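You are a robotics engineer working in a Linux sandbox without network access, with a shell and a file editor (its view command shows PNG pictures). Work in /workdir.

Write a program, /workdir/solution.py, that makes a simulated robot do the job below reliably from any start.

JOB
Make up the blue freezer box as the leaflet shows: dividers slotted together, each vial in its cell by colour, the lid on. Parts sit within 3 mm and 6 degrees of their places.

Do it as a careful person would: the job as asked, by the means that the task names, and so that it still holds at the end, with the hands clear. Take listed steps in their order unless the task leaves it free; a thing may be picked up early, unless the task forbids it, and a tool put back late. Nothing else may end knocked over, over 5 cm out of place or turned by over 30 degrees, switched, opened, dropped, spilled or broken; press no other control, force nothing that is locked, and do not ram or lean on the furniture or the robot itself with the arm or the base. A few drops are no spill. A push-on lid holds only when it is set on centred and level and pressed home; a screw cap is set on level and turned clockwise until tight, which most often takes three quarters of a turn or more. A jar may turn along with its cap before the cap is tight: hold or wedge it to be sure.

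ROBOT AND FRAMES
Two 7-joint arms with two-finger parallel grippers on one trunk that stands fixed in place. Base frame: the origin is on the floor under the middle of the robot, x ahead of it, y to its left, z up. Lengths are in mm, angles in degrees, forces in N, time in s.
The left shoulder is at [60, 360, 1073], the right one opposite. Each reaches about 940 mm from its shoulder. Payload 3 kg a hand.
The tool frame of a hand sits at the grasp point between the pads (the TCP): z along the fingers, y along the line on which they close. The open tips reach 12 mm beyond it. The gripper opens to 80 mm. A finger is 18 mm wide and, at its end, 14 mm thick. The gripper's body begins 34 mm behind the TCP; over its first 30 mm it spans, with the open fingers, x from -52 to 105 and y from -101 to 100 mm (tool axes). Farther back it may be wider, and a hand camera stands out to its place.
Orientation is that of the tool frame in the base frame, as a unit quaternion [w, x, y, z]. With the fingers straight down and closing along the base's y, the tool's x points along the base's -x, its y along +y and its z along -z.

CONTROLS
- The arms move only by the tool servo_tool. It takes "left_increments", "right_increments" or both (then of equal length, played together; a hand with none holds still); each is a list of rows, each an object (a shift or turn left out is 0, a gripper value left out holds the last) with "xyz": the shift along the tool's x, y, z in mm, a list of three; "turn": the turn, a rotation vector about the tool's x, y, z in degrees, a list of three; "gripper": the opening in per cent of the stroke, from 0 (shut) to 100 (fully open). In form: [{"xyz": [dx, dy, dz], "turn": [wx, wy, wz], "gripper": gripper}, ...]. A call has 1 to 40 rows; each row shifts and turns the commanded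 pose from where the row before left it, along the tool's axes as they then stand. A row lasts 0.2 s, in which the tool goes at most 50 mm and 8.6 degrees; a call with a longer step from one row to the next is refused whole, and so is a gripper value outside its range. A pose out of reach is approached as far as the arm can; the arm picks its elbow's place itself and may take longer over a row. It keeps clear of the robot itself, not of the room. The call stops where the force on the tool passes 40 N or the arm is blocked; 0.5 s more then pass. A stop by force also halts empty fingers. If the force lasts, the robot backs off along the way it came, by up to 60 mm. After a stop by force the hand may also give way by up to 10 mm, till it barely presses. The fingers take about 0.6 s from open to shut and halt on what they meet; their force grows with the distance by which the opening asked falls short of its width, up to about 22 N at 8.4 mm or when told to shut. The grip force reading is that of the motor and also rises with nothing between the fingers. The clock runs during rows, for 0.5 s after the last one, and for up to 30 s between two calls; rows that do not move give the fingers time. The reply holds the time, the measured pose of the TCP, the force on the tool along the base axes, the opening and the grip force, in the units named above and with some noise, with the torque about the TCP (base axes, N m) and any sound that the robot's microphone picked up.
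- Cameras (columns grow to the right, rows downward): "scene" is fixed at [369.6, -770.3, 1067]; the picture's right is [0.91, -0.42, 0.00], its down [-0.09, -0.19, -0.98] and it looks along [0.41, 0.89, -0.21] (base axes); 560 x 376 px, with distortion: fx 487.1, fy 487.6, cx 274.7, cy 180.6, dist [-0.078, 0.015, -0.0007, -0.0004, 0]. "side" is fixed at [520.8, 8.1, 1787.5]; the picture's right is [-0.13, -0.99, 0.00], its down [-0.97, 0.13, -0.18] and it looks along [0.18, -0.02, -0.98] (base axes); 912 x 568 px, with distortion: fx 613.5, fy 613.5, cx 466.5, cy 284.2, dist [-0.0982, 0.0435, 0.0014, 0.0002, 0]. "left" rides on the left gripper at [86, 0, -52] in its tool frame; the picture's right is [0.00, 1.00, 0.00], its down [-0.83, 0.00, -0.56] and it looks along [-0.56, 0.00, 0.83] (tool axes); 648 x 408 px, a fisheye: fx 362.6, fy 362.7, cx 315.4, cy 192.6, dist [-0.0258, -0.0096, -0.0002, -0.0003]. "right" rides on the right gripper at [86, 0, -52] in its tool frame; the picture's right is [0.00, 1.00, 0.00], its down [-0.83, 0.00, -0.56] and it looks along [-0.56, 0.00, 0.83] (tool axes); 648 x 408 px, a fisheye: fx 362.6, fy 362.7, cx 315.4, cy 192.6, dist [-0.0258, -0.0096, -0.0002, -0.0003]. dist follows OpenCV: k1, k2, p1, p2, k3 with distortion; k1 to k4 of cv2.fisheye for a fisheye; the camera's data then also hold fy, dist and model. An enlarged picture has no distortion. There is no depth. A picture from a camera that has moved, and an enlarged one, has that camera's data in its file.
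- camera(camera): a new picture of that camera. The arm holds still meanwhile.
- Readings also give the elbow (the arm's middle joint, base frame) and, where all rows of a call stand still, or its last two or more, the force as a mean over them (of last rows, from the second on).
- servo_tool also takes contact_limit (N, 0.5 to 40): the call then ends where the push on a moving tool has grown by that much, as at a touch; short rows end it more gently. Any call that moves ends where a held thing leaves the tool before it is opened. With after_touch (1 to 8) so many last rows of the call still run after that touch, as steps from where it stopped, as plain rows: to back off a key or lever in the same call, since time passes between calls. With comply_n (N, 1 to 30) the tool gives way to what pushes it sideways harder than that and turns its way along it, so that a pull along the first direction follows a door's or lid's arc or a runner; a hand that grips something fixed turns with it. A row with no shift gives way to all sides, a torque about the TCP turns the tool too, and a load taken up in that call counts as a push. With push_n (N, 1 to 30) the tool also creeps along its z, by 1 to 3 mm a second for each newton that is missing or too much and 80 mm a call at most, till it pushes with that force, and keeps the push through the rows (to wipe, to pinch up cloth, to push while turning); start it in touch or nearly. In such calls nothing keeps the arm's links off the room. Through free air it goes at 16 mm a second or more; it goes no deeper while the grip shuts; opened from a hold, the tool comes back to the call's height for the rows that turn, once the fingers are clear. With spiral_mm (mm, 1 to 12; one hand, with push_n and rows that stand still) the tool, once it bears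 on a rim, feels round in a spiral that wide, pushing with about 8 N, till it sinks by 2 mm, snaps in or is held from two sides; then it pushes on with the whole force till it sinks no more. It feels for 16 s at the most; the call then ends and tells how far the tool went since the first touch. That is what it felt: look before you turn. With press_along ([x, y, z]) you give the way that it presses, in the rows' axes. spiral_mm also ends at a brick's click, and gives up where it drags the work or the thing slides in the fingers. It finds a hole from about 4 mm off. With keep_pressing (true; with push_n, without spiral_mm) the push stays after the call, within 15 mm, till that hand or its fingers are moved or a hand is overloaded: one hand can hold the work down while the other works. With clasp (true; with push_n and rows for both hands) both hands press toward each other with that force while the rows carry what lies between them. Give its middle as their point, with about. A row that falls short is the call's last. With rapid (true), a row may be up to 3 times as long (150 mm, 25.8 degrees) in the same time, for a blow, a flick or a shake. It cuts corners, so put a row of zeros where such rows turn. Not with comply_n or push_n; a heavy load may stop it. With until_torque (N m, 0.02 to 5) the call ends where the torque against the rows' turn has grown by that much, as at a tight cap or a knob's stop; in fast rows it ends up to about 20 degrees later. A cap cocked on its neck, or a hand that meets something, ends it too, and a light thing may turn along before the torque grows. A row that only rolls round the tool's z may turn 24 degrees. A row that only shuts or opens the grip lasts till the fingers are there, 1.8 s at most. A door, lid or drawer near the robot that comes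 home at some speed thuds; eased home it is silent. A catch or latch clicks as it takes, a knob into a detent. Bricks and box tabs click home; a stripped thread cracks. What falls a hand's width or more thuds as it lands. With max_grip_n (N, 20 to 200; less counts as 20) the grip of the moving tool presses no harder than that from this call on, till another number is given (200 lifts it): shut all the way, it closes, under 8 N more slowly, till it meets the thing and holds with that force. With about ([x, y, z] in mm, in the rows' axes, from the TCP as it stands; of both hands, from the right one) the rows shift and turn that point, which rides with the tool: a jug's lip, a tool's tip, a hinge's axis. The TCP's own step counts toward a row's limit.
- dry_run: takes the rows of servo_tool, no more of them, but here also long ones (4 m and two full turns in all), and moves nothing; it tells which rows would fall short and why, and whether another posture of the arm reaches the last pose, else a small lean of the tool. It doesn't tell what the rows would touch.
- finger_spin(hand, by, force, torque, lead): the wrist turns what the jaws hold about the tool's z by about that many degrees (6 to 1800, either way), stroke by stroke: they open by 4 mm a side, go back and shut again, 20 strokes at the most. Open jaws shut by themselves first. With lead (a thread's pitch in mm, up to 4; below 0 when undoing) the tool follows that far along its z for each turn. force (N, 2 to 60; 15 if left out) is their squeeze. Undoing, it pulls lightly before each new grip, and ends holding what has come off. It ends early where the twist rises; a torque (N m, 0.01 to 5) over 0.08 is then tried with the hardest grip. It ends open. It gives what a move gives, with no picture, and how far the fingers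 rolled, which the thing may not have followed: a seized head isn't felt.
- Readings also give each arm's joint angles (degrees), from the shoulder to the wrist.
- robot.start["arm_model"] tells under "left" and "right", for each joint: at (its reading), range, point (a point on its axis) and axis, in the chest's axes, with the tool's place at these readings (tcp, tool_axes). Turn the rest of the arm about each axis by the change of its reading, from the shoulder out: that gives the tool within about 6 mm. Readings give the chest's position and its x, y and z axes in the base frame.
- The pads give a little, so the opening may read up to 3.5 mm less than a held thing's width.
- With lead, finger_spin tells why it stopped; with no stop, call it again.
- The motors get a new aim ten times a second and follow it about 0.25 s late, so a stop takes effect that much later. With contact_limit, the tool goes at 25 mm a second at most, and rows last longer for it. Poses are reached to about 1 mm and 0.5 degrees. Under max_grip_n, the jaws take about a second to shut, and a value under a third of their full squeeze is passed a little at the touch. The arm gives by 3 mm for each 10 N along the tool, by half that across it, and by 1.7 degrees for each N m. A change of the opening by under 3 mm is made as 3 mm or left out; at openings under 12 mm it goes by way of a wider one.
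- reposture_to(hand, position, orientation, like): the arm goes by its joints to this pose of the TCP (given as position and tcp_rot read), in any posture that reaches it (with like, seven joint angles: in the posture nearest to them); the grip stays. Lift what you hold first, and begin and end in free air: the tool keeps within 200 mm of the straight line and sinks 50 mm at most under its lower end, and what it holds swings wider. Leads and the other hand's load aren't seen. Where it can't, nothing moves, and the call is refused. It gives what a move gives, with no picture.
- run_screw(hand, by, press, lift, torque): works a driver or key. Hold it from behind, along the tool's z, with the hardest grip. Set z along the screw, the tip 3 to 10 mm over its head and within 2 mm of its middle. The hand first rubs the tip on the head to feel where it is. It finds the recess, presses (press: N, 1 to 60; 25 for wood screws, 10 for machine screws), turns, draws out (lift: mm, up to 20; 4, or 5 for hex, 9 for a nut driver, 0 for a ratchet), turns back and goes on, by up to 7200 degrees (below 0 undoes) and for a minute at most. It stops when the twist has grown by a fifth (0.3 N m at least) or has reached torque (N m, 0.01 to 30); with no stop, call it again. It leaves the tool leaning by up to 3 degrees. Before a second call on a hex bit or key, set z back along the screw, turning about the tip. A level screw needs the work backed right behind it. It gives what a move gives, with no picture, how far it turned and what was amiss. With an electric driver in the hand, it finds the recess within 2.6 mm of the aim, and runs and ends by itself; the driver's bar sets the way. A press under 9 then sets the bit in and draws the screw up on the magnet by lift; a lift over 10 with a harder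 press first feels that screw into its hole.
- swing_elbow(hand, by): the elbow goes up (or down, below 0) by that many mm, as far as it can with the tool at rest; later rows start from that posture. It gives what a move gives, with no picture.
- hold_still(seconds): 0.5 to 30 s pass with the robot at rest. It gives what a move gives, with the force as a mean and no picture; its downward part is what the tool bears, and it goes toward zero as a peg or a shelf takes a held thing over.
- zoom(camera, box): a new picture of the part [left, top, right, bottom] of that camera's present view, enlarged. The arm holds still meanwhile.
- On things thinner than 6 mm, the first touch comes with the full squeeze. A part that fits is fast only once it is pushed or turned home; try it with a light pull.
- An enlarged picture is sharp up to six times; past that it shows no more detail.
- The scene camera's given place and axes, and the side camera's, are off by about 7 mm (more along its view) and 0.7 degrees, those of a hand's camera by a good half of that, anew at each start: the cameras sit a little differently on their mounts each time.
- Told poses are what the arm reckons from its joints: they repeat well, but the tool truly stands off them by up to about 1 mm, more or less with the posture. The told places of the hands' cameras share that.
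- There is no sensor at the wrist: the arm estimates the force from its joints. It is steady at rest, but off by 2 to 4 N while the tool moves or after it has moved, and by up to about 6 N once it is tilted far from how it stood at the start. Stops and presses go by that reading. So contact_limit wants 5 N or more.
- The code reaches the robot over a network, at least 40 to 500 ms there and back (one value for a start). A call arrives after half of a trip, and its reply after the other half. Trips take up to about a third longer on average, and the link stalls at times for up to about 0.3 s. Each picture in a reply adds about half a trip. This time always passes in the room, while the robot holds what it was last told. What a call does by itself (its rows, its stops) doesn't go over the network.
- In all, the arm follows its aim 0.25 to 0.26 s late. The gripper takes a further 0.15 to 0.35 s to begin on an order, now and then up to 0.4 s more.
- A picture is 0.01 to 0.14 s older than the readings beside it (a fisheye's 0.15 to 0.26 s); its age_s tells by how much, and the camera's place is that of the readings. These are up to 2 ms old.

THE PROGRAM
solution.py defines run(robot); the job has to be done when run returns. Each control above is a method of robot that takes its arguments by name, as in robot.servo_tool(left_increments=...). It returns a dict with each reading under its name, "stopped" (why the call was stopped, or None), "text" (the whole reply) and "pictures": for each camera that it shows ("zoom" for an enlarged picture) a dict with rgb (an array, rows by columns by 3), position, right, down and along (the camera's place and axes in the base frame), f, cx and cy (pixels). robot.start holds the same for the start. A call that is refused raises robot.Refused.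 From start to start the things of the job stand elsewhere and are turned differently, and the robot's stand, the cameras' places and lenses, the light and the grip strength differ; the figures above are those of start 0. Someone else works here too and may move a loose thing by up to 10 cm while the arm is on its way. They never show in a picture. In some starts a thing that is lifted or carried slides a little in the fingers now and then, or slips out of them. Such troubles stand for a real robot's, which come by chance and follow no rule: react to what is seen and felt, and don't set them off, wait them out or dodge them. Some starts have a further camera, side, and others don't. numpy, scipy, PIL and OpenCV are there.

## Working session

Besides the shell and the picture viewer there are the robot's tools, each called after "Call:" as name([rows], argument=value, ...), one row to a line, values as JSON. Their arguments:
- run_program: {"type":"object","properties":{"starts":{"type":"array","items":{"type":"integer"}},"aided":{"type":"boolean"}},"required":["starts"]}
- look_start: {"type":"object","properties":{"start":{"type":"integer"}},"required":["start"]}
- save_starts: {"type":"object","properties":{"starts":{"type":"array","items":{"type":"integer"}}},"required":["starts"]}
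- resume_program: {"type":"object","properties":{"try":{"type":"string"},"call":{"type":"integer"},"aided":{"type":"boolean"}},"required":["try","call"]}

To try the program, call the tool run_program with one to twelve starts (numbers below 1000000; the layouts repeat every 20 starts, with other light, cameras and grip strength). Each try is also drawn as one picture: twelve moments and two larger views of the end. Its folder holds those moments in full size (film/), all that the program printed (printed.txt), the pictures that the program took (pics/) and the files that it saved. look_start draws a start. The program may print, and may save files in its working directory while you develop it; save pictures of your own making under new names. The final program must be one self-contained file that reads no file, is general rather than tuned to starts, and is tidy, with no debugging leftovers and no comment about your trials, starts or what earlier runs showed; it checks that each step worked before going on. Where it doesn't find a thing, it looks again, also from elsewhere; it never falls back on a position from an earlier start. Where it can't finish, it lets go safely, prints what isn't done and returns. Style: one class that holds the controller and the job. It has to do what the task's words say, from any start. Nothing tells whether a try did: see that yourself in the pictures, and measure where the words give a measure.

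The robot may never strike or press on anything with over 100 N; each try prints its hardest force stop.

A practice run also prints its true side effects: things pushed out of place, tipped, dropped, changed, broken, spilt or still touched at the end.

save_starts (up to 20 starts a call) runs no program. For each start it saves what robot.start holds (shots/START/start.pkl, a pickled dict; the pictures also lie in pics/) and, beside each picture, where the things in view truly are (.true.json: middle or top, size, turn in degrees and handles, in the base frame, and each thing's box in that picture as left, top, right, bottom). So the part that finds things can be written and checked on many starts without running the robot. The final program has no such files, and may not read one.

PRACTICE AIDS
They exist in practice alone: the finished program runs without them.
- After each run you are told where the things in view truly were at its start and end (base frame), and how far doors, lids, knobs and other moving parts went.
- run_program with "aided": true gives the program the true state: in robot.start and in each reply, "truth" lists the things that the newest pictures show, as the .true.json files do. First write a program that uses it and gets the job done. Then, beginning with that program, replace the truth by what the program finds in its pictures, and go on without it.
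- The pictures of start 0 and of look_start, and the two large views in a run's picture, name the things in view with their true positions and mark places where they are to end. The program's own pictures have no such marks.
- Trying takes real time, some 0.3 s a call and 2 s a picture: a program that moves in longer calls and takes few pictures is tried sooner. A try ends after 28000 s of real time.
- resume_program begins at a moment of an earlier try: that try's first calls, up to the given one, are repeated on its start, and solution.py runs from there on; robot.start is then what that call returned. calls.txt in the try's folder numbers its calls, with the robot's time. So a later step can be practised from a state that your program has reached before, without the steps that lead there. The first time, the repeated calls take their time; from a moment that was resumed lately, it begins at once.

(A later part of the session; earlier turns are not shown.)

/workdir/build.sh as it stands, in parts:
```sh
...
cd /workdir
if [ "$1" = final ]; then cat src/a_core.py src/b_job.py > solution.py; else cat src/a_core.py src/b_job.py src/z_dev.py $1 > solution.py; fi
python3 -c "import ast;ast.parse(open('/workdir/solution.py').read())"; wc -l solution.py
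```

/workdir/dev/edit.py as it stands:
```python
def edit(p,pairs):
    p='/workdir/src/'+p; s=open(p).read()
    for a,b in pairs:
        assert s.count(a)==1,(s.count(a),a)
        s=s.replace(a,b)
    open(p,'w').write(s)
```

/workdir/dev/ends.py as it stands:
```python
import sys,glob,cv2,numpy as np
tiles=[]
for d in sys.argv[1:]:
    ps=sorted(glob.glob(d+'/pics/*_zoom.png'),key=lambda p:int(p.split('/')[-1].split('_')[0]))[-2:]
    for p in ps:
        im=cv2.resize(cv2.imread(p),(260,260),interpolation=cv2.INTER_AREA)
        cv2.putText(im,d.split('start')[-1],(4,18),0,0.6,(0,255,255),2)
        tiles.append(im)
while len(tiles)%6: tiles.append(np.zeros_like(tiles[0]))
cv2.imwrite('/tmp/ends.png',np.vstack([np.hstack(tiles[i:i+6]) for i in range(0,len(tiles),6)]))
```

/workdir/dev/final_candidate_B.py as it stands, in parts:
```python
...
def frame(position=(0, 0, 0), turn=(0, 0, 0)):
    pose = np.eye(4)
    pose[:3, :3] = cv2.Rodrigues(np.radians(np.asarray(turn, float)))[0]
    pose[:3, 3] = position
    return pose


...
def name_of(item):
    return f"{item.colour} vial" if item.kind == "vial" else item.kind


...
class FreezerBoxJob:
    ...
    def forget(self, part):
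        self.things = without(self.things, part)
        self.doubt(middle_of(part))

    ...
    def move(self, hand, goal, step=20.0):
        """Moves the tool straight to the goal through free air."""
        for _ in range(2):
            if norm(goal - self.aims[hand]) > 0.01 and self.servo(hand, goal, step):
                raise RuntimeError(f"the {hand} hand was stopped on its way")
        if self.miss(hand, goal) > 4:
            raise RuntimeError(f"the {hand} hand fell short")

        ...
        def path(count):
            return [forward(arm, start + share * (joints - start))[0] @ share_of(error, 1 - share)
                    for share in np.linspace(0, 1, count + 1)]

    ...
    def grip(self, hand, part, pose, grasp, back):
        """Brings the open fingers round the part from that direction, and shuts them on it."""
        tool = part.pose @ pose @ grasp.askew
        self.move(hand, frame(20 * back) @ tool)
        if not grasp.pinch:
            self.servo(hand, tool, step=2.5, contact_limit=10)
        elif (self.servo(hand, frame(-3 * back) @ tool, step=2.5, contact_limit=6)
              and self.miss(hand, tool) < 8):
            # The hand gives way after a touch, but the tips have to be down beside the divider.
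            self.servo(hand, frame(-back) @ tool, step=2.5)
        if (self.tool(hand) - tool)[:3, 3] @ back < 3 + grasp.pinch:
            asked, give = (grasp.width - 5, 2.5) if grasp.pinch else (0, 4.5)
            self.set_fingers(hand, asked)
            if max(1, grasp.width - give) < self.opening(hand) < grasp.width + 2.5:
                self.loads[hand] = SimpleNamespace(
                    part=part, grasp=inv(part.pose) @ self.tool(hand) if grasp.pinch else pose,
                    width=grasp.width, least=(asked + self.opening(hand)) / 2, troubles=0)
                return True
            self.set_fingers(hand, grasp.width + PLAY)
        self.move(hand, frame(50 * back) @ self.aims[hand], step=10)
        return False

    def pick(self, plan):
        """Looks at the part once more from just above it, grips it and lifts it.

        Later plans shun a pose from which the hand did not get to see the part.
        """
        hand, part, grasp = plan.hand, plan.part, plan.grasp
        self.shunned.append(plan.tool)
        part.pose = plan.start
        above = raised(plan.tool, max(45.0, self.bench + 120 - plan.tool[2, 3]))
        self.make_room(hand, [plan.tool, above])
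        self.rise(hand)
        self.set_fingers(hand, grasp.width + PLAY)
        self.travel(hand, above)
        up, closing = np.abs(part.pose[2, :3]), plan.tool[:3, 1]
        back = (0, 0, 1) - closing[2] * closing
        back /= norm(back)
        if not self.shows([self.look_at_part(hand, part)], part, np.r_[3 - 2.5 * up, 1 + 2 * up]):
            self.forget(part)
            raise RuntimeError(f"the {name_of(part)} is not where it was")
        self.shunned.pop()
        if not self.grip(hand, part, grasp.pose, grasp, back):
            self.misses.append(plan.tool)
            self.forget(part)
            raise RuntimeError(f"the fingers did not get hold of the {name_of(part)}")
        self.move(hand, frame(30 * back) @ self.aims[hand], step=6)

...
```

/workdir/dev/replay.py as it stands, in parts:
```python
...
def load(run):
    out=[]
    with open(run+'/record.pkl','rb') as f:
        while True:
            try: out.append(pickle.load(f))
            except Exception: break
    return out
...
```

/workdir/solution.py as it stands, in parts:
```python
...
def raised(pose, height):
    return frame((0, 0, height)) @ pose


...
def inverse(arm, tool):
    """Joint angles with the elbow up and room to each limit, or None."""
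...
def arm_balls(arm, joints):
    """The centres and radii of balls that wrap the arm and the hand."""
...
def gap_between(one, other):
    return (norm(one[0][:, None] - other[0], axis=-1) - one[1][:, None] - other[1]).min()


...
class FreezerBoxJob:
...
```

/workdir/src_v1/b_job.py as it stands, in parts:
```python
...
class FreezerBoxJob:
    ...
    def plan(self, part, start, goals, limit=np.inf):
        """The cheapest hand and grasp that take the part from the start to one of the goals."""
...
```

View /workdir/runs/043_start434/pics/500_zoom.png

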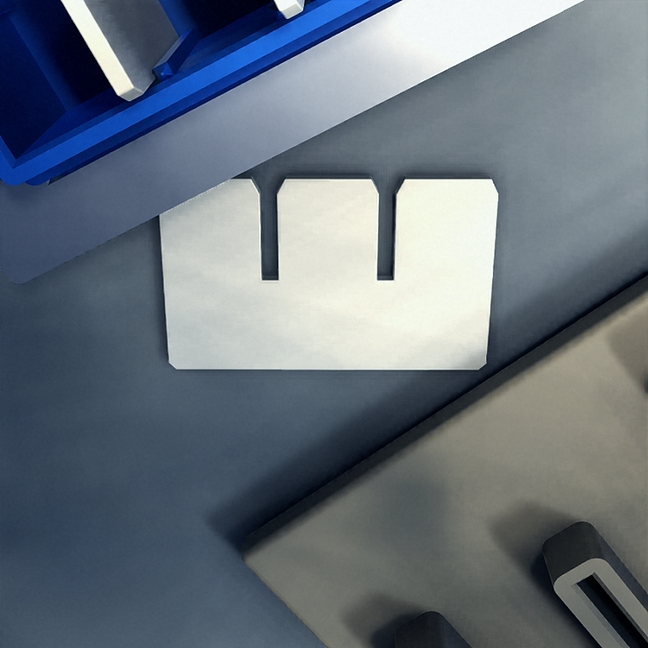

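View /tmp/ends.png

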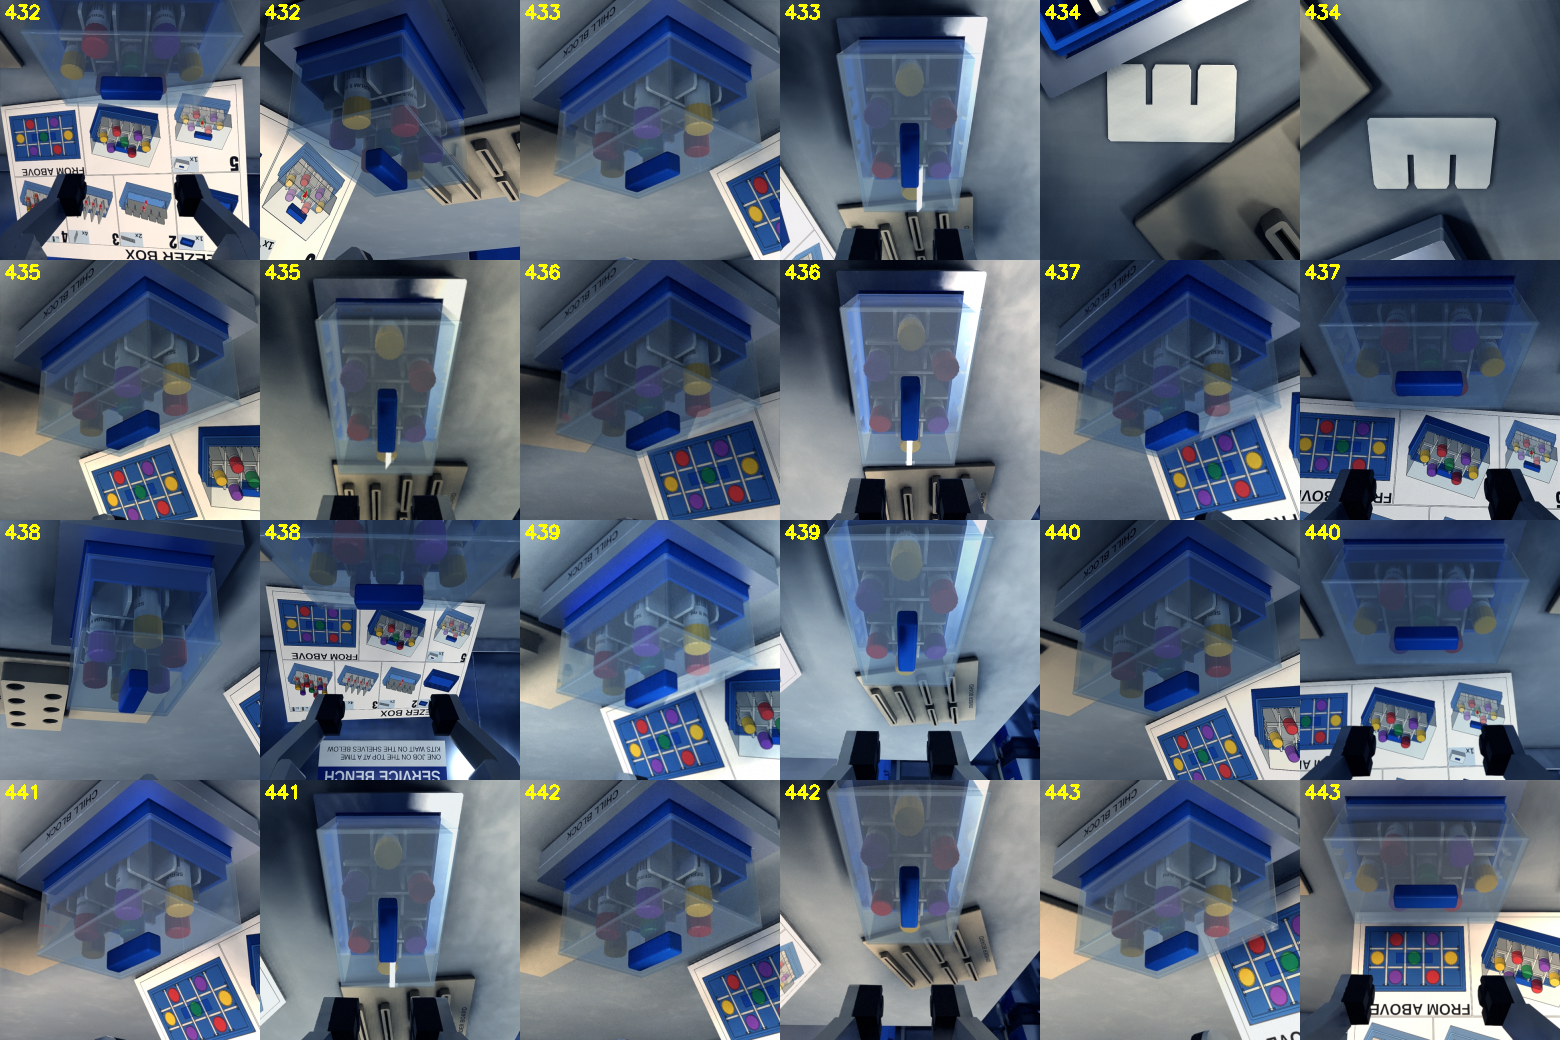

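```bash
cd /workdir; cat > /tmp/c.py <<'EOF'
import importlib.util, numpy as np, pickle, json, glob
np.set_printoptions(precision=2, suppress=True, linewidth=200)
spec=importlib.util.spec_from_file_location('s','/workdir/solution.py'); s=importlib.util.module_from_spec(spec); spec.loader.exec_module(s)
def first(p):
    return pickle.load(open(p,'rb'))
cands=[p for p in glob.glob('/workdir/shots/*/start.pkl') if int(p.split('/')[-2])%20==14]
st=first(cands[0]); print(cands[0])
class R: start=st
j=s.FreezerBoxJob(R())
def tool(n):
    p=json.load(open(f'/workdir/runs/043_start434/pics/{n}_zoom.json'))
    T=np.eye(4); u,_,vt=np.linalg.svd(np.array([p['right'],p['down'],p['along']]).T); T[:3,:3]=u@vt; T[:3,3]=p['position']
    return T@np.linalg.inv(s.CAMERA), p
for n in ('293','294','300','329','338','500','534','543','588'):
    T,p=tool(n); print(n,T[:3,3],'x',T[:3,0],'z',T[:3,2],p['cx'],p['cy'])
R_,_=tool('294'); jr=s.inverse(j.arms['right'],R_); print('right',jr)
L,_=tool('500')
for dz in (70,0,-40,-80,-100,-120):
    T=s.raised(L,dz); jl=s.inverse(j.arms['left'],T)
    print(dz,jl, None if jl is None or jr is None else s.gap_between(s.arm_balls(j.arms['left'],jl),s.arm_balls(j.arms['right'],jr)))
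print(j.arms['left'].limits.T)
EOF
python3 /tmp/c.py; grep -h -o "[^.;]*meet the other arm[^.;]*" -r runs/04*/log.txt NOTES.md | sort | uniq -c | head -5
```

```text
/workdir/shots/14/start.pkl
293 [719.14 -33.99 867.44] x [-1.    0.01 -0.  ] z [ 0.  0. -1.] 157.6 285.1
294 [ 635.2  -177.97  959.43] x [-0.37 -0.79 -0.48] z [ 0.21  0.44 -0.88] 323.3 360.5
300 [652.17 272.23 861.  ] x [-0.18  0.98  0.  ] z [-0. -0. -1.] 327.6 336.1
329 [730.84 106.11 861.55] x [-0.45 -0.87  0.2 ] z [-0.08 -0.18 -0.98] 323.4 294.9
338 [731.26 106.92 860.83] x [-0.45 -0.87  0.2 ] z [-0.08 -0.18 -0.98] 325.0 290.3
500 [731.43 106.18 861.08] x [-0.45 -0.87  0.2 ] z [-0.09 -0.18 -0.98] 323.6 287.3
534 [730.44 107.74 860.83] x [ 0.46  0.87 -0.2 ] z [-0.09 -0.18 -0.98] 329.2 512.9
543 [732.3  107.95 861.  ] x [-0.42 -0.81  0.42] z [-0.18 -0.38 -0.91] 320.2 146.8
588 [780.04  99.95 861.21] x [0.44 0.9  0.  ] z [ 0.01 -0.   -1.  ] 335.7 537.9
right [ 14.46  12.18   1.   125.2   45.09  30.84 -86.65]
70 [17.73 39.31  0.62 81.7  12.59 61.21 74.36] 172.90242270907189
0 [17.77 44.98  0.84 82.74 13.31 54.61 72.87] 181.80115784257387
-40 [17.77 48.88  0.99 82.16 13.7  51.35 72.07] 187.57931507624312
-80 [17.76 53.24  1.16 80.7  14.06 48.5  71.34] 186.88366934398584
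-100 [17.75 55.59  1.24 79.63 14.21 47.25 71.01] 184.88695011057422
-120 [17.74 58.06  1.33 78.31 14.34 46.11 70.7 ] 184.3897237118053
[[-164.  -99. -164.    6. -164.  -33. -209.]
 [ 164.   99.  164.  174.  164.  179.  119.]]
```

```bash
cd /workdir; cat > /tmp/e.py <<'EOF'
import sys; sys.path.insert(0,'dev')
from edit import edit
edit('b_job.py',[
('''        self.move(hand, frame(20 * back) @ tool)
''','''        self.move(hand, frame((40 if grasp.pinch else 20) * back) @ tool)
'''),
('''        Later plans shun a pose from which the hand did not get to see the part.
''','''        Later plans shun a pose from which the hand did not get to see the part, or to hold it.
'''),
('''        self.shunned.pop()
        if not self.grip(hand, part, grasp.pose, grasp, back):
            self.misses.append(plan.tool)
            self.forget(part)
            raise RuntimeError(f"the fingers did not get hold of the {name_of(part)}")
''','''        self.misses.append(self.shunned.pop())
        if not self.grip(hand, part, grasp.pose, grasp, back):
            self.forget(part)
            raise RuntimeError(f"the fingers did not get hold of the {name_of(part)}")
        self.misses.pop()
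'''),
])
EOF
python3 /tmp/e.py; awk 'length>100' src/a_core.py src/b_job.py; ./build.sh final; diff dev/final_candidate_B.py solution.py; python3 -c "import ast;ast.parse(open('solution.py').read())"; grep -n "def grip" -A24 solution.py; grep -n "def grasp_at" -A12 solution.py; cp solution.py dev/final_candidate_C.py
```

```text
2094 solution.py
1780c1780
<         self.move(hand, frame(20 * back) @ tool)
---
>         self.move(hand, frame((40 if grasp.pinch else 20) * back) @ tool)
1802c1802
<         Later plans shun a pose from which the hand did not get to see the part.
---
>         Later plans shun a pose from which the hand did not get to see the part, or to hold it.
1818c1818
<         self.shunned.pop()
---
>         self.misses.append(self.shunned.pop())
1820d1819
<             self.misses.append(plan.tool)
1822a1822
>         self.misses.pop()
1777:    def grip(self, hand, part, pose, grasp, back):
1778-        """Brings the open fingers round the part from that direction, and shuts them on it."""
1779-        tool = part.pose @ pose @ grasp.askew
1780-        self.move(hand, frame((40 if grasp.pinch else 20) * back) @ tool)
1781-        if not grasp.pinch:
1782-            self.servo(hand, tool, step=2.5, contact_limit=10)
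1783-        elif (self.servo(hand, frame(-3 * back) @ tool, step=2.5, contact_limit=6)
1784-              and self.miss(hand, tool) < 8):
1785-            # The hand gives way after a touch, but the tips have to be down beside the divider.
1786-            self.servo(hand, frame(-back) @ tool, step=2.5)
1787-        if (self.tool(hand) - tool)[:3, 3] @ back < 3 + grasp.pinch:
1788-            asked, give = (grasp.width - 5, 2.5) if grasp.pinch else (0, 4.5)
1789-            self.set_fingers(hand, asked)
1790-            if max(1, grasp.width - give) < self.opening(hand) < grasp.width + 2.5:
1791-                self.loads[hand] = SimpleNamespace(
1792-                    part=part, grasp=inv(part.pose) @ self.tool(hand) if grasp.pinch else pose,
1793-                    width=grasp.width, least=(asked + self.opening(hand)) / 2, troubles=0)
1794-                return True
1795-            self.set_fingers(hand, grasp.width + PLAY)
1796-        self.move(hand, frame(50 * back) @ self.aims[hand], step=10)
1797-        return False
1798-
1799-    def pick(self, plan):
1800-        """Looks at the part once more from just above it, grips it and lifts it.
1801-
332:def grasp_at(place, depth, tilt, width, cost, pinch=False, askew=0):
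333-    """A hold whose pads, tilted in their plane, reach that deep below the place's x-y plane.
334-
335-    For more reach the pads may come askew: they turn the part to themselves as they shut.
336-    """
337-    tool = frame(turn=(0, tilt, 0)) @ FINGERS_DOWN
338-    tips = -moved(tool, PAD_CORNERS)[:, 2].min()
339-    return SimpleNamespace(pose=place @ raised(tool, tips - depth), width=width, pinch=pinch,
340-                           askew=frame(turn=(askew, 0, 0)), cost=cost + abs(tilt) / 60 + abs(askew))
341-
342-
343-def divider_grasps(kind):
344-    """By its faces from any edge, or, to take it up when it lies flat, pinched by two edges."""
```

Call:
run_program(starts=[434,444,445,446,447,448,449,450,451,452,453,454], aided=false)

```text
start 434: the program ran to its end; ended at 836 s after 557 calls; force stops 0; side effects: none; picture: runs/044_start434/film.png
truly, at the start (base frame, mm): long divider middle [701.0, 236.0, 770.0], turned -80.0 degrees; long divider middle [739.0, 242.0, 770.0], turned -80.0 degrees; short divider middle [613.0, 265.0, 770.0], turned -80.0 degrees; short divider middle [629.0, 177.0, 770.0], turned -80.0 degrees; short divider middle [652.0, 272.0, 770.0], turned -80.0 degrees; short divider middle [668.0, 184.0, 770.0], turned -80.0 degrees; red vial middle [649.0, -128.0, 771.0], turned -141.0 degrees; yellow vial middle [630.0, -208.0, 781.0], turned -92.0 degrees; purple vial middle [629.0, -248.0, 781.0], turned -92.0 degrees; green vial middle [653.0, -345.0, 748.0], turned 174.0 degrees; purple vial middle [669.0, -189.0, 781.0], turned -92.0 degrees; red vial middle [667.0, -229.0, 781.0], turned -92.0 degrees; yellow vial middle [600.0, -305.0, 781.0], turned -45.0 degrees; box lid middle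 [750.0, -219.0, 783.0], turned 75.0 degrees; vial board middle [695.0, -230.0, 755.0], turned -92.0 degrees; divider board middle [670.0, 230.0, 751.0], turned -80.0 degrees
truly, at the end (base frame, mm): long divider middle [729.0, 1.0, 782.0], turned -90.0 degrees; long divider middle [707.0, 1.0, 782.0], turned -90.0 degrees; short divider middle [718.0, -33.0, 782.0], turned 0.0 degrees; short divider middle [718.0, -10.0, 782.0], turned 0.0 degrees; short divider middle [719.0, 34.0, 782.0], turned 0.0 degrees; short divider middle [718.0, 12.0, 782.0], turned 0.0 degrees; red vial middle [741.0, 23.0, 793.0], turned -138.0 degrees; yellow vial middle [718.0, 46.0, 793.0], turned -90.0 degrees; purple vial middle [741.0, -21.0, 793.0], turned -94.0 degrees; green vial middle [719.0, 1.0, 793.0], turned -170.0 degrees; purple vial middle [696.0, 23.0, 793.0], turned -37.0 degrees; red vial middle [695.0, -22.0, 793.0], turned -107.0 degrees; yellow vial middle [718.0, -44.0, 793.0], turned -27.0 degrees; box lid middle [719.0, 1.0, 811.0], turned 90.0 degrees; divider board middle [670.0, 230.0, 751.0], turned -80.0 degrees; vial board middle [695.0, -230.0, 755.0], turned -92.0 degrees
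Trying again: the green vial slipped from the fingers.
The freezer box is made up.

start 444: the program ran to its end; ended at 802 s after 532 calls; force stops 0; side effects: none; picture: runs/044_start444/film.png
truly, at the start (base frame, mm): long divider middle [680.0, 352.0, 770.0], turned -76.0 degrees; long divider middle [717.0, 362.0, 770.0], turned -76.0 degrees; short divider middle [590.0, 376.0, 770.0], turned -76.0 degrees; short divider middle [612.0, 289.0, 770.0], turned -76.0 degrees; short divider middle [629.0, 386.0, 770.0], turned -76.0 degrees; short divider middle [651.0, 298.0, 770.0], turned -76.0 degrees; red vial middle [607.0, -28.0, 771.0], turned 126.0 degrees; yellow vial middle [582.0, -110.0, 781.0], turned -90.0 degrees; purple vial middle [582.0, -150.0, 781.0], turned -90.0 degrees; green vial middle [517.0, -186.0, 748.0], turned 89.0 degrees; purple vial middle [620.0, -90.0, 781.0], turned -90.0 degrees; red vial middle [620.0, -130.0, 781.0], turned -90.0 degrees; yellow vial middle [620.0, -170.0, 781.0], turned -90.0 degrees; box lid middle [685.0, -114.0, 783.0], turned -90.0 degrees; vial board middle [648.0, -130.0, 755.0], turned -90.0 degrees; divider board middle [649.0, 345.0, 751.0], turned -76.0 degrees
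truly, at the end (base frame, mm): long divider middle [680.0, 101.0, 782.0], turned -90.0 degrees; long divider middle [657.0, 100.0, 782.0], turned -90.0 degrees; short divider middle [669.0, 67.0, 782.0], turned 0.0 degrees; short divider middle [669.0, 89.0, 782.0], turned 0.0 degrees; short divider middle [668.0, 134.0, 782.0], turned 0.0 degrees; short divider middle [669.0, 112.0, 782.0], turned 0.0 degrees; red vial middle [690.0, 123.0, 793.0], turned 153.0 degrees; yellow vial middle [669.0, 145.0, 793.0], turned -87.0 degrees; purple vial middle [691.0, 79.0, 793.0], turned -85.0 degrees; green vial middle [668.0, 100.0, 793.0], turned -32.0 degrees; purple vial middle [645.0, 123.0, 793.0], turned -57.0 degrees; red vial middle [645.0, 79.0, 793.0], turned -102.0 degrees; yellow vial middle [668.0, 56.0, 793.0], turned -93.0 degrees; box lid middle [669.0, 101.0, 811.0], turned -90.0 degrees; divider board middle [649.0, 345.0, 751.0], turned -76.0 degrees
The freezer box is made up.

start 445: the program ran to its end; ended at 842 s after 559 calls; force stops 0; side effects: none; picture: runs/044_start445/film.png
truly, at the start (base frame, mm): long divider middle [681.0, 345.0, 770.0], turned -82.0 degrees; long divider middle [718.0, 350.0, 770.0], turned -82.0 degrees; short divider middle [593.0, 378.0, 770.0], turned -82.0 degrees; short divider middle [605.0, 289.0, 770.0], turned -82.0 degrees; short divider middle [633.0, 383.0, 770.0], turned -82.0 degrees; short divider middle [645.0, 294.0, 770.0], turned -82.0 degrees; red vial middle [596.0, -8.0, 748.0], turned 3.0 degrees; yellow vial middle [581.0, -108.0, 781.0], turned -87.0 degrees; purple vial middle [584.0, -148.0, 781.0], turned -87.0 degrees; green vial middle [586.0,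 -187.0, 781.0], turned -87.0 degrees; purple vial middle [618.0, -85.0, 781.0], turned -87.0 degrees; red vial middle [620.0, -125.0, 781.0], turned -87.0 degrees; yellow vial middle [538.0, -216.0, 771.0], turned 107.0 degrees; box lid middle [700.0, -121.0, 783.0], turned -87.0 degrees; vial board middle [648.0, -124.0, 755.0], turned -87.0 degrees; divider board middle [649.0, 340.0, 751.0], turned -82.0 degrees
truly, at the end (base frame, mm): long divider middle [680.0, 100.0, 782.0], turned -90.0 degrees; long divider middle [657.0, 100.0, 782.0], turned -90.0 degrees; short divider middle [668.0, 67.0, 782.0], turned 0.0 degrees; short divider middle [668.0, 111.0, 782.0], turned 0.0 degrees; short divider middle [669.0, 134.0, 782.0], turned 0.0 degrees; short divider middle [669.0, 89.0, 782.0], turned 0.0 degrees; red vial middle [646.0, 76.0, 793.0], turned -56.0 degrees; yellow vial middle [669.0, 55.0, 793.0], turned -83.0 degrees; purple vial middle [691.0, 78.0, 793.0], turned -77.0 degrees; green vial middle [668.0, 100.0, 793.0], turned -33.0 degrees; purple vial middle [647.0, 122.0, 793.0], turned -44.0 degrees; red vial middle [691.0, 122.0, 793.0], turned -34.0 degrees; yellow vial middle [669.0, 144.0, 793.0], turned 128.0 degrees; box lid middle [668.0, 101.0, 811.0], turned -90.0 degrees; divider board middle [648.0, 340.0, 751.0], turned -82.0 degrees
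The freezer box is made up.

start 446: the program ran to its end; ended at 845 s after 559 calls; force stops 0; side effects: none; picture: runs/044_start446/film.png
truly, at the start (base frame, mm): long divider middle [661.0, 241.0, 770.0], turned -82.0 degrees; long divider middle [699.0, 246.0, 770.0], turned -82.0 degrees; short divider middle [574.0, 273.0, 770.0], turned -82.0 degrees; short divider middle [587.0, 184.0, 770.0], turned -82.0 degrees; short divider middle [613.0, 279.0, 770.0], turned -82.0 degrees; short divider middle [626.0, 190.0, 770.0], turned -82.0 degrees; red vial middle [643.0, -119.0, 753.0], turned 31.0 degrees; yellow vial middle [598.0, -208.0, 781.0], turned -93.0 degrees; purple vial middle [596.0, -248.0, 781.0], turned -93.0 degrees; green vial middle [594.0, -288.0, 781.0], turned -93.0 degrees; purple vial middle [637.0, -190.0, 781.0], turned -93.0 degrees; red vial middle [635.0, -230.0, 781.0], turned -93.0 degrees; yellow vial middle [524.0, -251.0, 748.0], turned 90.0 degrees; box lid middle [715.0, -235.0, 783.0], turned -93.0 degrees; freezer box middle [668.0, 0.0, 775.0], turned -90.0 degrees; divider board middle [630.0, 236.0, 751.0], turned -82.0 degrees
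truly, at the end (base frame, mm): long divider middle [680.0, 0.0, 782.0], turned -90.0 degrees; long divider middle [657.0, 0.0, 782.0], turned -90.0 degrees; short divider middle [669.0, -33.0, 782.0], turned -1.0 degrees; short divider middle [669.0, -11.0, 782.0], turned 180.0 degrees; short divider middle [668.0, 34.0, 782.0], turned 0.0 degrees; short divider middle [669.0, 12.0, 782.0], turned 0.0 degrees; red vial middle [645.0, -21.0, 793.0], turned -154.0 degrees; yellow vial middle [669.0, 45.0, 793.0], turned -166.0 degrees; purple vial middle [646.0, 22.0, 793.0], turned -12.0 degrees; green vial middle [668.0, 0.0, 793.0], turned -124.0 degrees; purple vial middle [691.0, -22.0, 793.0], turned -78.0 degrees; red vial middle [691.0, 23.0, 793.0], turned -95.0 degrees; yellow vial middle [670.0, -45.0, 793.0], turned -32.0 degrees; box lid middle [669.0, 1.0, 811.0], turned -90.0 degrees; divider board middle [629.0, 236.0, 751.0], turned -82.0 degrees; vial board middle [663.0, -232.0, 755.0], turned -93.0 degrees
Trying again: the red vial slipped from the fingers.
The freezer box is made up.

start 447: the program ran to its end; ended at 833 s after 528 calls; force stops 0; side effects: none; picture: runs/044_start447/film.png
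truly, at the start (base frame, mm): long divider middle [774.0, 189.0, 770.0], turned -80.0 degrees; long divider middle [812.0, 195.0, 770.0], turned -80.0 degrees; short divider middle [686.0, 219.0, 770.0], turned -80.0 degrees; short divider middle [701.0, 131.0, 770.0], turned -80.0 degrees; short divider middle [725.0, 226.0, 770.0], turned -80.0 degrees; short divider middle [740.0, 137.0, 770.0], turned -80.0 degrees; red vial middle [690.0, -213.0, 781.0], turned -98.0 degrees; yellow vial middle [685.0, -253.0, 781.0], turned -98.0 degrees; purple vial middle [679.0, -292.0, 781.0], turned -98.0 degrees; green vial middle [674.0, -332.0, 781.0], turned -98.0 degrees; purple vial middle [725.0, -238.0, 781.0], turned -98.0 degrees; red vial middle [720.0, -278.0, 781.0], turned -98.0 degrees; yellow vial middle [714.0, -317.0, 781.0], turned -98.0 degrees; box lid middle [799.0, -288.0, 783.0], turned -98.0 degrees; divider board middle [743.0, 183.0, 751.0], turned -80.0 degrees; vial board middle [747.0, -281.0, 755.0], turned -98.0 degrees
truly, at the end (base frame, mm): long divider middle [780.0, -50.0, 782.0], turned -90.0 degrees; long divider middle [757.0, -50.0, 782.0], turned -90.0 degrees; short divider middle [769.0, -61.0, 782.0], turned 0.0 degrees; short divider middle [769.0, -39.0, 782.0], turned 0.0 degrees; short divider middle [769.0, -84.0, 782.0], turned 0.0 degrees; short divider middle [769.0, -16.0, 782.0], turned 0.0 degrees; red vial middle [792.0, -27.0, 793.0], turned -115.0 degrees; yellow vial middle [769.0, -6.0, 793.0], turned -154.0 degrees; purple vial middle [745.0, -28.0, 793.0], turned -107.0 degrees; green vial middle [769.0, -50.0, 793.0], turned -132.0 degrees; purple vial middle [791.0, -73.0, 793.0], turned -123.0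 degrees; red vial middle [747.0, -73.0, 793.0], turned -106.0 degrees; yellow vial middle [768.0, -94.0, 793.0], turned -11.0 degrees; box lid middle [769.0, -50.0, 811.0], turned -90.0 degrees
The freezer box is made up.

start 448: the program ran to its end; ended at 727 s after 522 calls; force stops 0; side effects: none; picture: runs/044_start448/film.png
truly, at the start (base frame, mm): long divider middle [750.0, 200.0, 770.0], turned -72.0 degrees; long divider middle [786.0, 212.0, 770.0], turned -72.0 degrees; short divider middle [658.0, 218.0, 770.0], turned -72.0 degrees; short divider middle [685.0, 132.0, 770.0], turned -72.0 degrees; short divider middle [696.0, 230.0, 770.0], turned -72.0 degrees; short divider middle [723.0, 144.0, 770.0], turned -72.0 degrees; red vial middle [682.0, -220.0, 781.0], turned -90.0 degrees; yellow vial middle [682.0, -260.0, 781.0], turned -90.0 degrees; purple vial middle [682.0, -300.0, 781.0], turned -90.0 degrees; green vial middle [682.0, -340.0, 781.0], turned -90.0 degrees; purple vial middle [681.0, -180.0, 771.0], turned -127.0 degrees; red vial middle [720.0, -280.0, 781.0], turned -90.0 degrees; yellow vial middle [720.0, -320.0, 781.0], turned -90.0 degrees; box lid middle [800.0, -280.0, 783.0], turned -90.0 degrees; vial board middle [748.0, -280.0, 755.0], turned -90.0 degrees; divider board middle [719.0, 190.0, 751.0], turned -72.0 degrees
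truly, at the end (base frame, mm): long divider middle [780.0, -50.0, 782.0], turned -90.0 degrees; long divider middle [758.0, -50.0, 782.0], turned -90.0 degrees; short divider middle [769.0, -61.0, 782.0], turned 0.0 degrees; short divider middle [769.0, -40.0, 782.0], turned 0.0 degrees; short divider middle [769.0, -84.0, 782.0], turned 0.0 degrees; short divider middle [769.0, -17.0, 782.0], turned 0.0 degrees; red vial middle [791.0, -28.0, 793.0], turned -101.0 degrees; yellow vial middle [768.0, -6.0, 793.0], turned -156.0 degrees; purple vial middle [746.0, -28.0, 793.0], turned -89.0 degrees; green vial middle [769.0, -50.0, 793.0], turned -130.0 degrees; purple vial middle [791.0, -73.0, 793.0], turned -135.0 degrees; red vial middle [746.0, -73.0, 793.0], turned -91.0 degrees; yellow vial middle [769.0, -94.0, 793.0], turned -15.0 degrees; box lid middle [769.0, -50.0, 811.0], turned -90.0 degrees
The freezer box is made up.

start 449: the program ran to its end; ended at 844 s after 551 calls; force stops 0; side effects: none; picture: runs/044_start449/film.png
truly, at the start (base frame, mm): long divider middle [721.0, 188.0, 770.0], turned -77.0 degrees; long divider middle [758.0, 197.0, 770.0], turned -77.0 degrees; short divider middle [631.0, 212.0, 770.0], turned -77.0 degrees; short divider middle [652.0, 125.0, 770.0], turned -77.0 degrees; short divider middle [670.0, 222.0, 770.0], turned -77.0 degrees; short divider middle [691.0, 134.0, 770.0], turned -77.0 degrees; red vial middle [632.0, -220.0, 781.0], turned -90.0 degrees; yellow vial middle [632.0, -260.0, 781.0], turned -90.0 degrees; purple vial middle [632.0, -300.0, 781.0], turned -90.0 degrees; green vial middle [567.0, -323.0, 748.0], turned -14.0 degrees; purple vial middle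 [630.0, -184.0, 771.0], turned -137.0 degrees; red vial middle [670.0, -280.0, 781.0], turned -90.0 degrees; yellow vial middle [670.0, -320.0, 781.0], turned -90.0 degrees; box lid middle [750.0, -255.0, 783.0], turned -76.0 degrees; divider board middle [690.0, 180.0, 751.0], turned -77.0 degrees; vial board middle [698.0, -280.0, 755.0], turned -90.0 degrees
truly, at the end (base frame, mm): long divider middle [730.0, -50.0, 782.0], turned -90.0 degrees; long divider middle [708.0, -50.0, 782.0], turned -90.0 degrees; short divider middle [719.0, -83.0, 782.0], turned 0.0 degrees; short divider middle [719.0, -61.0, 782.0], turned -180.0 degrees; short divider middle [719.0, -16.0, 782.0], turned 0.0 degrees; short divider middle [719.0, -38.0, 782.0], turned 0.0 degrees; red vial middle [741.0, -28.0, 793.0], turned -117.0 degrees; yellow vial middle [719.0, -94.0, 793.0], turned -13.0 degrees; purple vial middle [697.0, -28.0, 793.0], turned -11.0 degrees; green vial middle [718.0, -49.0, 793.0], turned -179.0 degrees; purple vial middle [741.0, -72.0, 793.0], turned -131.0 degrees; red vial middle [696.0, -72.0, 793.0], turned -96.0 degrees; yellow vial middle [718.0, -4.0, 793.0], turned -59.0 degrees; box lid middle [719.0, -50.0, 811.0], turned 90.0 degrees; vial board middle [698.0, -280.0, 755.0], turned -90.0 degrees
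The freezer box is made up.

start 450: the program ran to its end; ended at 1048 s after 553 calls; force stops 0; side effects: none; picture: runs/044_start450/film.png
truly, at the start (base frame, mm): long divider middle [824.0, 403.0, 770.0], turned -84.0 degrees; long divider middle [862.0, 407.0, 770.0], turned -84.0 degrees; short divider middle [738.0, 440.0, 770.0], turned -84.0 degrees; short divider middle [746.0, 351.0, 770.0], turned -84.0 degrees; short divider middle [778.0, 444.0, 770.0], turned -84.0 degrees; short divider middle [786.0, 354.0, 770.0], turned -84.0 degrees; red vial middle [739.0, -7.0, 781.0], turned -79.0 degrees; yellow vial middle [747.0, -46.0, 781.0], turned -79.0 degrees; purple vial middle [755.0, -85.0, 781.0], turned -79.0 degrees; green vial middle [763.0, -125.0, 781.0], turned -79.0 degrees; purple vial middle [780.0, -19.0, 781.0], turned -79.0 degrees; red vial middle [788.0, -58.0, 781.0], turned -79.0 degrees; yellow vial middle [793.0, -152.0, 771.0], turned 170.0 degrees; box lid middle [867.0, -43.0, 783.0], turned -79.0 degrees; vial board middle [816.0, -53.0, 755.0], turned -79.0 degrees; freezer box middle [818.0, 150.0, 775.0], turned -90.0 degrees
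truly, at the end (base frame, mm): long divider middle [830.0, 150.0, 782.0], turned -90.0 degrees; long divider middle [807.0, 150.0, 782.0], turned -90.0 degrees; short divider middle [818.0, 116.0, 782.0], turned 180.0 degrees; short divider middle [819.0, 139.0, 782.0], turned 0.0 degrees; short divider middle [818.0, 184.0, 782.0], turned -180.0 degrees; short divider middle [818.0, 162.0, 782.0], turned 0.0 degrees; red vial middle [841.0, 173.0, 793.0], turned -60.0 degrees; yellow vial middle [819.0, 195.0, 793.0], turned -53.0 degrees; purple vial middle [796.0, 173.0, 793.0], turned -42.0 degrees; green vial middle [819.0, 151.0, 793.0], turned -37.0 degrees; purple vial middle [841.0, 128.0, 793.0], turned -16.0 degrees; red vial middle [797.0, 128.0, 793.0], turned -54.0 degrees; yellow vial middle [819.0, 106.0, 793.0], turned 178.0 degrees; box lid middle [819.0, 151.0, 811.0], turned -90.0 degrees
The freezer box is made up.

start 451: the program ran to its end; ended at 876 s after 568 calls; force stops 0; side effects: none; picture: runs/044_start451/film.png
truly, at the start (base frame, mm): long divider middle [773.0, 358.0, 770.0], turned -75.0 degrees; long divider middle [810.0, 367.0, 770.0], turned -75.0 degrees; short divider middle [682.0, 379.0, 770.0], turned -75.0 degrees; short divider middle [706.0, 293.0, 770.0], turned -75.0 degrees; short divider middle [721.0, 390.0, 770.0], turned -75.0 degrees; short divider middle [744.0, 303.0, 770.0], turned -75.0 degrees; red vial middle [699.0, -9.0, 748.0], turned 174.0 degrees; yellow vial middle [686.0, -109.0, 781.0], turned -98.0 degrees; purple vial middle [680.0, -149.0, 781.0], turned -98.0 degrees; green vial middle [649.0, -199.0, 781.0], turned -163.0 degrees; purple vial middle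 [726.0, -95.0, 781.0], turned -98.0 degrees; red vial middle [721.0, -134.0, 781.0], turned -98.0 degrees; yellow vial middle [731.0, -254.0, 748.0], turned 172.0 degrees; box lid middle [811.0, -104.0, 783.0], turned 67.0 degrees; vial board middle [748.0, -138.0, 755.0], turned -98.0 degrees; divider board middle [742.0, 349.0, 751.0], turned -75.0 degrees
truly, at the end (base frame, mm): long divider middle [780.0, 101.0, 782.0], turned -90.0 degrees; long divider middle [757.0, 101.0, 782.0], turned -90.0 degrees; short divider middle [769.0, 67.0, 782.0], turned 0.0 degrees; short divider middle [769.0, 89.0, 782.0], turned -1.0 degrees; short divider middle [768.0, 134.0, 782.0], turned 0.0 degrees; short divider middle [769.0, 112.0, 782.0], turned 0.0 degrees; red vial middle [746.0, 78.0, 793.0], turned 116.0 degrees; yellow vial middle [769.0, 146.0, 793.0], turned -72.0 degrees; purple vial middle [746.0, 123.0, 793.0], turned -63.0 degrees; green vial middle [769.0, 101.0, 793.0], turned 144.0 degrees; purple vial middle [792.0, 78.0, 793.0], turned -98.0 degrees; red vial middle [790.0, 123.0, 793.0], turned -65.0 degrees; yellow vial middle [769.0, 56.0, 793.0], turned -70.0 degrees; box lid middle [769.0, 101.0, 811.0], turned 90.0 degrees
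The freezer box is made up.

start 452: the program ran to its end; ended at 848 s after 597 calls; force stops 0; side effects: none; picture: runs/044_start452/film.png
truly, at the start (base frame, mm): long divider middle [780.0, 385.0, 770.0], turned -90.0 degrees; long divider middle [818.0, 385.0, 770.0], turned -90.0 degrees; short divider middle [698.0, 430.0, 770.0], turned -90.0 degrees; short divider middle [698.0, 340.0, 770.0], turned -90.0 degrees; short divider middle [738.0, 430.0, 770.0], turned -90.0 degrees; short divider middle [738.0, 340.0, 770.0], turned -90.0 degrees; red vial middle [682.0, -20.0, 781.0], turned -90.0 degrees; yellow vial middle [682.0, -60.0, 781.0], turned -90.0 degrees; purple vial middle [682.0, -100.0, 781.0], turned -90.0 degrees; green vial middle [682.0, -140.0, 781.0], turned -90.0 degrees; purple vial middle [744.0, 23.0, 771.0], turned -131.0 degrees; red vial middle [720.0, -80.0, 781.0], turned -90.0 degrees; yellow vial middle [720.0, -120.0, 781.0], turned -90.0 degrees; box lid middle [800.0, -80.0, 783.0], turned -90.0 degrees; vial board middle [748.0, -80.0, 755.0], turned -90.0 degrees; freezer box middle [768.0, 150.0, 775.0], turned -90.0 degrees
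truly, at the end (base frame, mm): long divider middle [780.0, 150.0, 782.0], turned 90.0 degrees; long divider middle [757.0, 150.0, 782.0], turned 90.0 degrees; short divider middle [768.0, 139.0, 782.0], turned 180.0 degrees; short divider middle [768.0, 117.0, 782.0], turned 0.0 degrees; short divider middle [768.0, 161.0, 782.0], turned 180.0 degrees; short divider middle [768.0, 184.0, 782.0], turned 180.0 degrees; red vial middle [792.0, 173.0, 793.0], turned -70.0 degrees; yellow vial middle [769.0, 194.0, 793.0], turned -75.0 degrees; purple vial middle [746.0, 173.0, 793.0], turned -68.0 degrees; green vial middle [768.0, 150.0, 793.0], turned -24.0 degrees; purple vial middle [790.0, 128.0, 793.0], turned -138.0 degrees; red vial middle [745.0, 128.0, 793.0], turned -50.0 degrees; yellow vial middle [769.0, 105.0, 793.0], turned -25.0 degrees; box lid middle [769.0, 150.0, 811.0], turned -90.0 degrees
Trying again: the short divider slipped from the fingers.
Trying again: the left hand was stopped on its way.
The freezer box is made up.

start 453: the program ran to its end; ended at 922 s after 557 calls; force stops 0; side effects: none; picture: runs/044_start453/film.png
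truly, at the start (base frame, mm): long divider middle [699.0, 234.0, 770.0], turned -82.0 degrees; long divider middle [736.0, 239.0, 770.0], turned -82.0 degrees; short divider middle [611.0, 267.0, 770.0], turned -82.0 degrees; short divider middle [623.0, 178.0, 770.0], turned -82.0 degrees; short divider middle [651.0, 273.0, 770.0], turned -82.0 degrees; short divider middle [663.0, 183.0, 770.0], turned -82.0 degrees; red vial middle [588.0, -129.0, 771.0], turned -111.0 degrees; yellow vial middle [582.0, -210.0, 781.0], turned -90.0 degrees; purple vial middle [582.0, -250.0, 781.0], turned -90.0 degrees; green vial middle [516.0, -273.0, 748.0], turned -91.0 degrees; purple vial middle [633.0, -129.0, 771.0], turned -114.0 degrees; red vial middle [620.0, -230.0, 781.0], turned -90.0 degrees; yellow vial middle [644.0, -328.0, 771.0], turned 108.0 degrees; box lid middle [716.0, -242.0, 783.0], turned -161.0 degrees; freezer box middle [668.0, 0.0, 775.0], turned -90.0 degrees; vial board middle [648.0, -230.0, 755.0], turned -90.0 degrees
truly, at the end (base frame, mm): long divider middle [679.0, 1.0, 782.0], turned -90.0 degrees; long divider middle [657.0, 1.0, 782.0], turned -90.0 degrees; short divider middle [668.0, -33.0, 782.0], turned 0.0 degrees; short divider middle [668.0, -10.0, 782.0], turned 180.0 degrees; short divider middle [668.0, 35.0, 782.0], turned 0.0 degrees; short divider middle [668.0, 12.0, 782.0], turned 0.0 degrees; red vial middle [646.0, -22.0, 793.0], turned -138.0 degrees; yellow vial middle [668.0, -44.0, 793.0], turned -112.0 degrees; purple vial middle [647.0, 23.0, 793.0], turned -95.0 degrees; green vial middle [668.0, 1.0, 793.0], turned 102.0 degrees; purple vial middle [691.0, -21.0, 793.0], turned -106.0 degrees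; red vial middle [690.0, 23.0, 793.0], turned -75.0 degrees; yellow vial middle [668.0, 46.0, 793.0], turned 77.0 degrees; box lid middle [669.0, 2.0, 811.0], turned -90.0 degrees; vial board middle [648.0, -230.0, 755.0], turned -90.0 degrees; divider board middle [667.0, 229.0, 751.0], turned -82.0 degrees
Trying again: the short divider slipped from the fingers.
The freezer box is made up.

start 454: the program ran to its end; ended at 801 s after 571 calls; force stops 0; side effects: none; picture: runs/044_start454/film.png
truly, at the start (base frame, mm): long divider middle [701.0, 236.0, 770.0], turned -80.0 degrees; long divider middle [739.0, 242.0, 770.0], turned -80.0 degrees; short divider middle [613.0, 265.0, 770.0], turned -80.0 degrees; short divider middle [629.0, 177.0, 770.0], turned -80.0 degrees; short divider middle [652.0, 272.0, 770.0], turned -80.0 degrees; short divider middle [668.0, 184.0, 770.0], turned -80.0 degrees; red vial middle [649.0, -128.0, 771.0], turned -141.0 degrees; yellow vial middle [630.0, -208.0, 781.0], turned -92.0 degrees; purple vial middle [629.0, -248.0, 781.0], turned -92.0 degrees; green vial middle [653.0, -345.0, 748.0], turned 174.0 degrees; purple vial middle [669.0, -189.0, 781.0], turned -92.0 degrees; red vial middle [667.0, -229.0, 781.0], turned -92.0 degrees; yellow vial middle [600.0, -305.0, 781.0], turned -45.0 degrees; box lid middle [750.0, -219.0, 783.0], turned 75.0 degrees; divider board middle [670.0, 230.0, 751.0], turned -80.0 degrees; vial board middle [695.0, -230.0, 755.0], turned -92.0 degrees
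truly, at the end (base frame, mm): long divider middle [729.0, 0.0, 782.0], turned -90.0 degrees; long divider middle [707.0, 0.0, 782.0], turned -90.0 degrees; short divider middle [718.0, -33.0, 782.0], turned 0.0 degrees; short divider middle [719.0, -11.0, 782.0], turned 0.0 degrees; short divider middle [718.0, 34.0, 782.0], turned 0.0 degrees; short divider middle [719.0, 12.0, 782.0], turned 0.0 degrees; red vial middle [741.0, 22.0, 793.0], turned -133.0 degrees; yellow vial middle [719.0, 45.0, 793.0], turned -70.0 degrees; purple vial middle [696.0, 22.0, 793.0], turned -10.0 degrees; green vial middle [718.0, -1.0, 793.0], turned -167.0 degrees; purple vial middle [741.0, -22.0, 793.0], turned -99.0 degrees; red vial middle [696.0, -21.0, 793.0], turned -104.0 degrees; yellow vial middle [719.0, -44.0, 793.0], turned -8.0 degrees; box lid middle [719.0, 1.0, 811.0], turned 90.0 degrees; divider board middle [670.0, 230.0, 751.0], turned -80.0 degrees; vial board middle [695.0, -230.0, 755.0], turned -92.0 degrees
Trying again: the short divider slipped from the fingers.
Trying again: the lid slipped from the fingers.
Trying again: the right hand was stopped on its way.
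The freezer box is made up.
```

```bash
cd /workdir; cmp solution.py runs/044_start454/solution.py && echo same; python3 dev/ends.py runs/044_start*; cat > /tmp/v.py <<'EOF'
import numpy as np
# true end positions as reported: long(2), short(4), vials r,y,p,g,p,r,y, lid
E={434:[(729,1),(707,1),(718,-33),(718,-10),(719,34),(718,12),(741,23),(718,46),(741,-21),(719,1),(696,23),(695,-22),(718,-44),(719,1)],
444:[(680,101),(657,100),(669,67),(669,89),(668,134),(669,112),(690,123),(669,145),(691,79),(668,100),(645,123),(645,79),(668,56),(669,101)],
445:[(680,100),(657,100),(668,67),(668,111),(669,134),(669,89),(646,76),(669,55),(691,78),(668,100),(647,122),(691,122),(669,144),(668,101)],
446:[(680,0),(657,0),(669,-33),(669,-11),(668,34),(669,12),(645,-21),(669,45),(646,22),(668,0),(691,-22),(691,23),(670,-45),(669,1)],
447:[(780,-50),(757,-50),(769,-61),(769,-39),(769,-84),(769,-16),(792,-27),(769,-6),(745,-28),(769,-50),(791,-73),(747,-73),(768,-94),(769,-50)],
448:[(780,-50),(758,-50),(769,-61),(769,-40),(769,-84),(769,-17),(791,-28),(768,-6),(746,-28),(769,-50),(791,-73),(746,-73),(769,-94),(769,-50)],
449:[(730,-50),(708,-50),(719,-83),(719,-61),(719,-16),(719,-38),(741,-28),(719,-94),(697,-28),(718,-49),(741,-72),(696,-72),(718,-4),(719,-50)],
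450:[(830,150),(807,150),(818,116),(819,139),(818,184),(818,162),(841,173),(819,195),(796,173),(819,151),(841,128),(797,128),(819,106),(819,151)],
451:[(780,101),(757,101),(769,67),(769,89),(768,134),(769,112),(746,78),(769,146),(746,123),(769,101),(792,78),(790,123),(769,56),(769,101)],
452:[(780,150),(757,150),(768,139),(768,117),(768,161),(768,184),(792,173),(769,194),(746,173),(768,150),(790,128),(745,128),(769,105),(769,150)],
453:[(679,1),(657,1),(668,-33),(668,-10),(668,35),(668,12),(646,-22),(668,-44),(647,23),(668,1),(691,-21),(690,23),(668,46),(669,2)],
454:[(729,0),(707,0),(718,-33),(719,-11),(718,34),(719,12),(741,22),(719,45),(696,22),(718,-1),(741,-22),(696,-21),(719,-44),(719,1)]}
P=22.4
seats={'L':[(.5,0),(-.5,0)],'S':[(0,y) for y in(.5,-.5,1.5,-1.5)],'r':[(1,1),(-1,-1)],'p':[(1,-1),(-1,1)],'y':[(0,2),(0,-2)],'g':[(0,0)],'l':[(0,0)]}
for k,v in E.items():
    v=np.array(v,float); c=v[:6].mean(0); used=set(); worst=0
    for kind,p in zip('LLSSSSrypgpryl',v):
        d=np.linalg.norm(np.array(seats[kind])*P+c-p,axis=1); used.add((kind,d.argmin())); worst=max(worst,d.min())
    print(k,c.round(1),len(used),round(worst,1))
EOF
python3 /tmp/v.py; grep -n -i "start [0-9]\|trial\|debug\|truth" solution.py | head
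```

```text
same
434 [718.2   0.8] 14 0.9
444 [668.7 100.5] 14 1.6
445 [668.5 100.2] 14 1.8
446 [6.687e+02 3.000e-01] 14 1.7
447 [768.8 -50. ] 14 1.5
448 [769.  -50.3] 14 1.1
449 [719.  -49.7] 14 1.3
450 [818.3 150.2] 14 1.1
451 [768.7 100.7] 14 1.1
452 [768.2 150.2] 14 1.5
453 [668.   1.] 14 1.5
454 [7.183e+02 3.000e-01] 14 1.4
763:    def turns(trials):
764:        return Rotation.from_euler("ZYX", trials[..., 3:], degrees=True).as_matrix() @ start[:3, :3]
766:    def score(trials):
767:        points = (np.einsum("nij,bkj->nbki", turns(trials), bands)
768:                  + trials[:, None, None, :3] + start[:3, 3])
779:    trials = random.uniform(-1, 1, (1000 * np.count_nonzero(reach) ** 2 + 8000, 6)) * reach
783:        scores = np.concatenate([score(part) for part in np.array_split(trials, 30)])
784:        trials = trials[np.argsort(-scores)[:8 * keep]]
785:        firsts = np.unique(np.rint(trials[:, :4] / cell), axis=0, return_index=True)[1]
786:        best = trials[np.sort(firsts)[:keep]]
```

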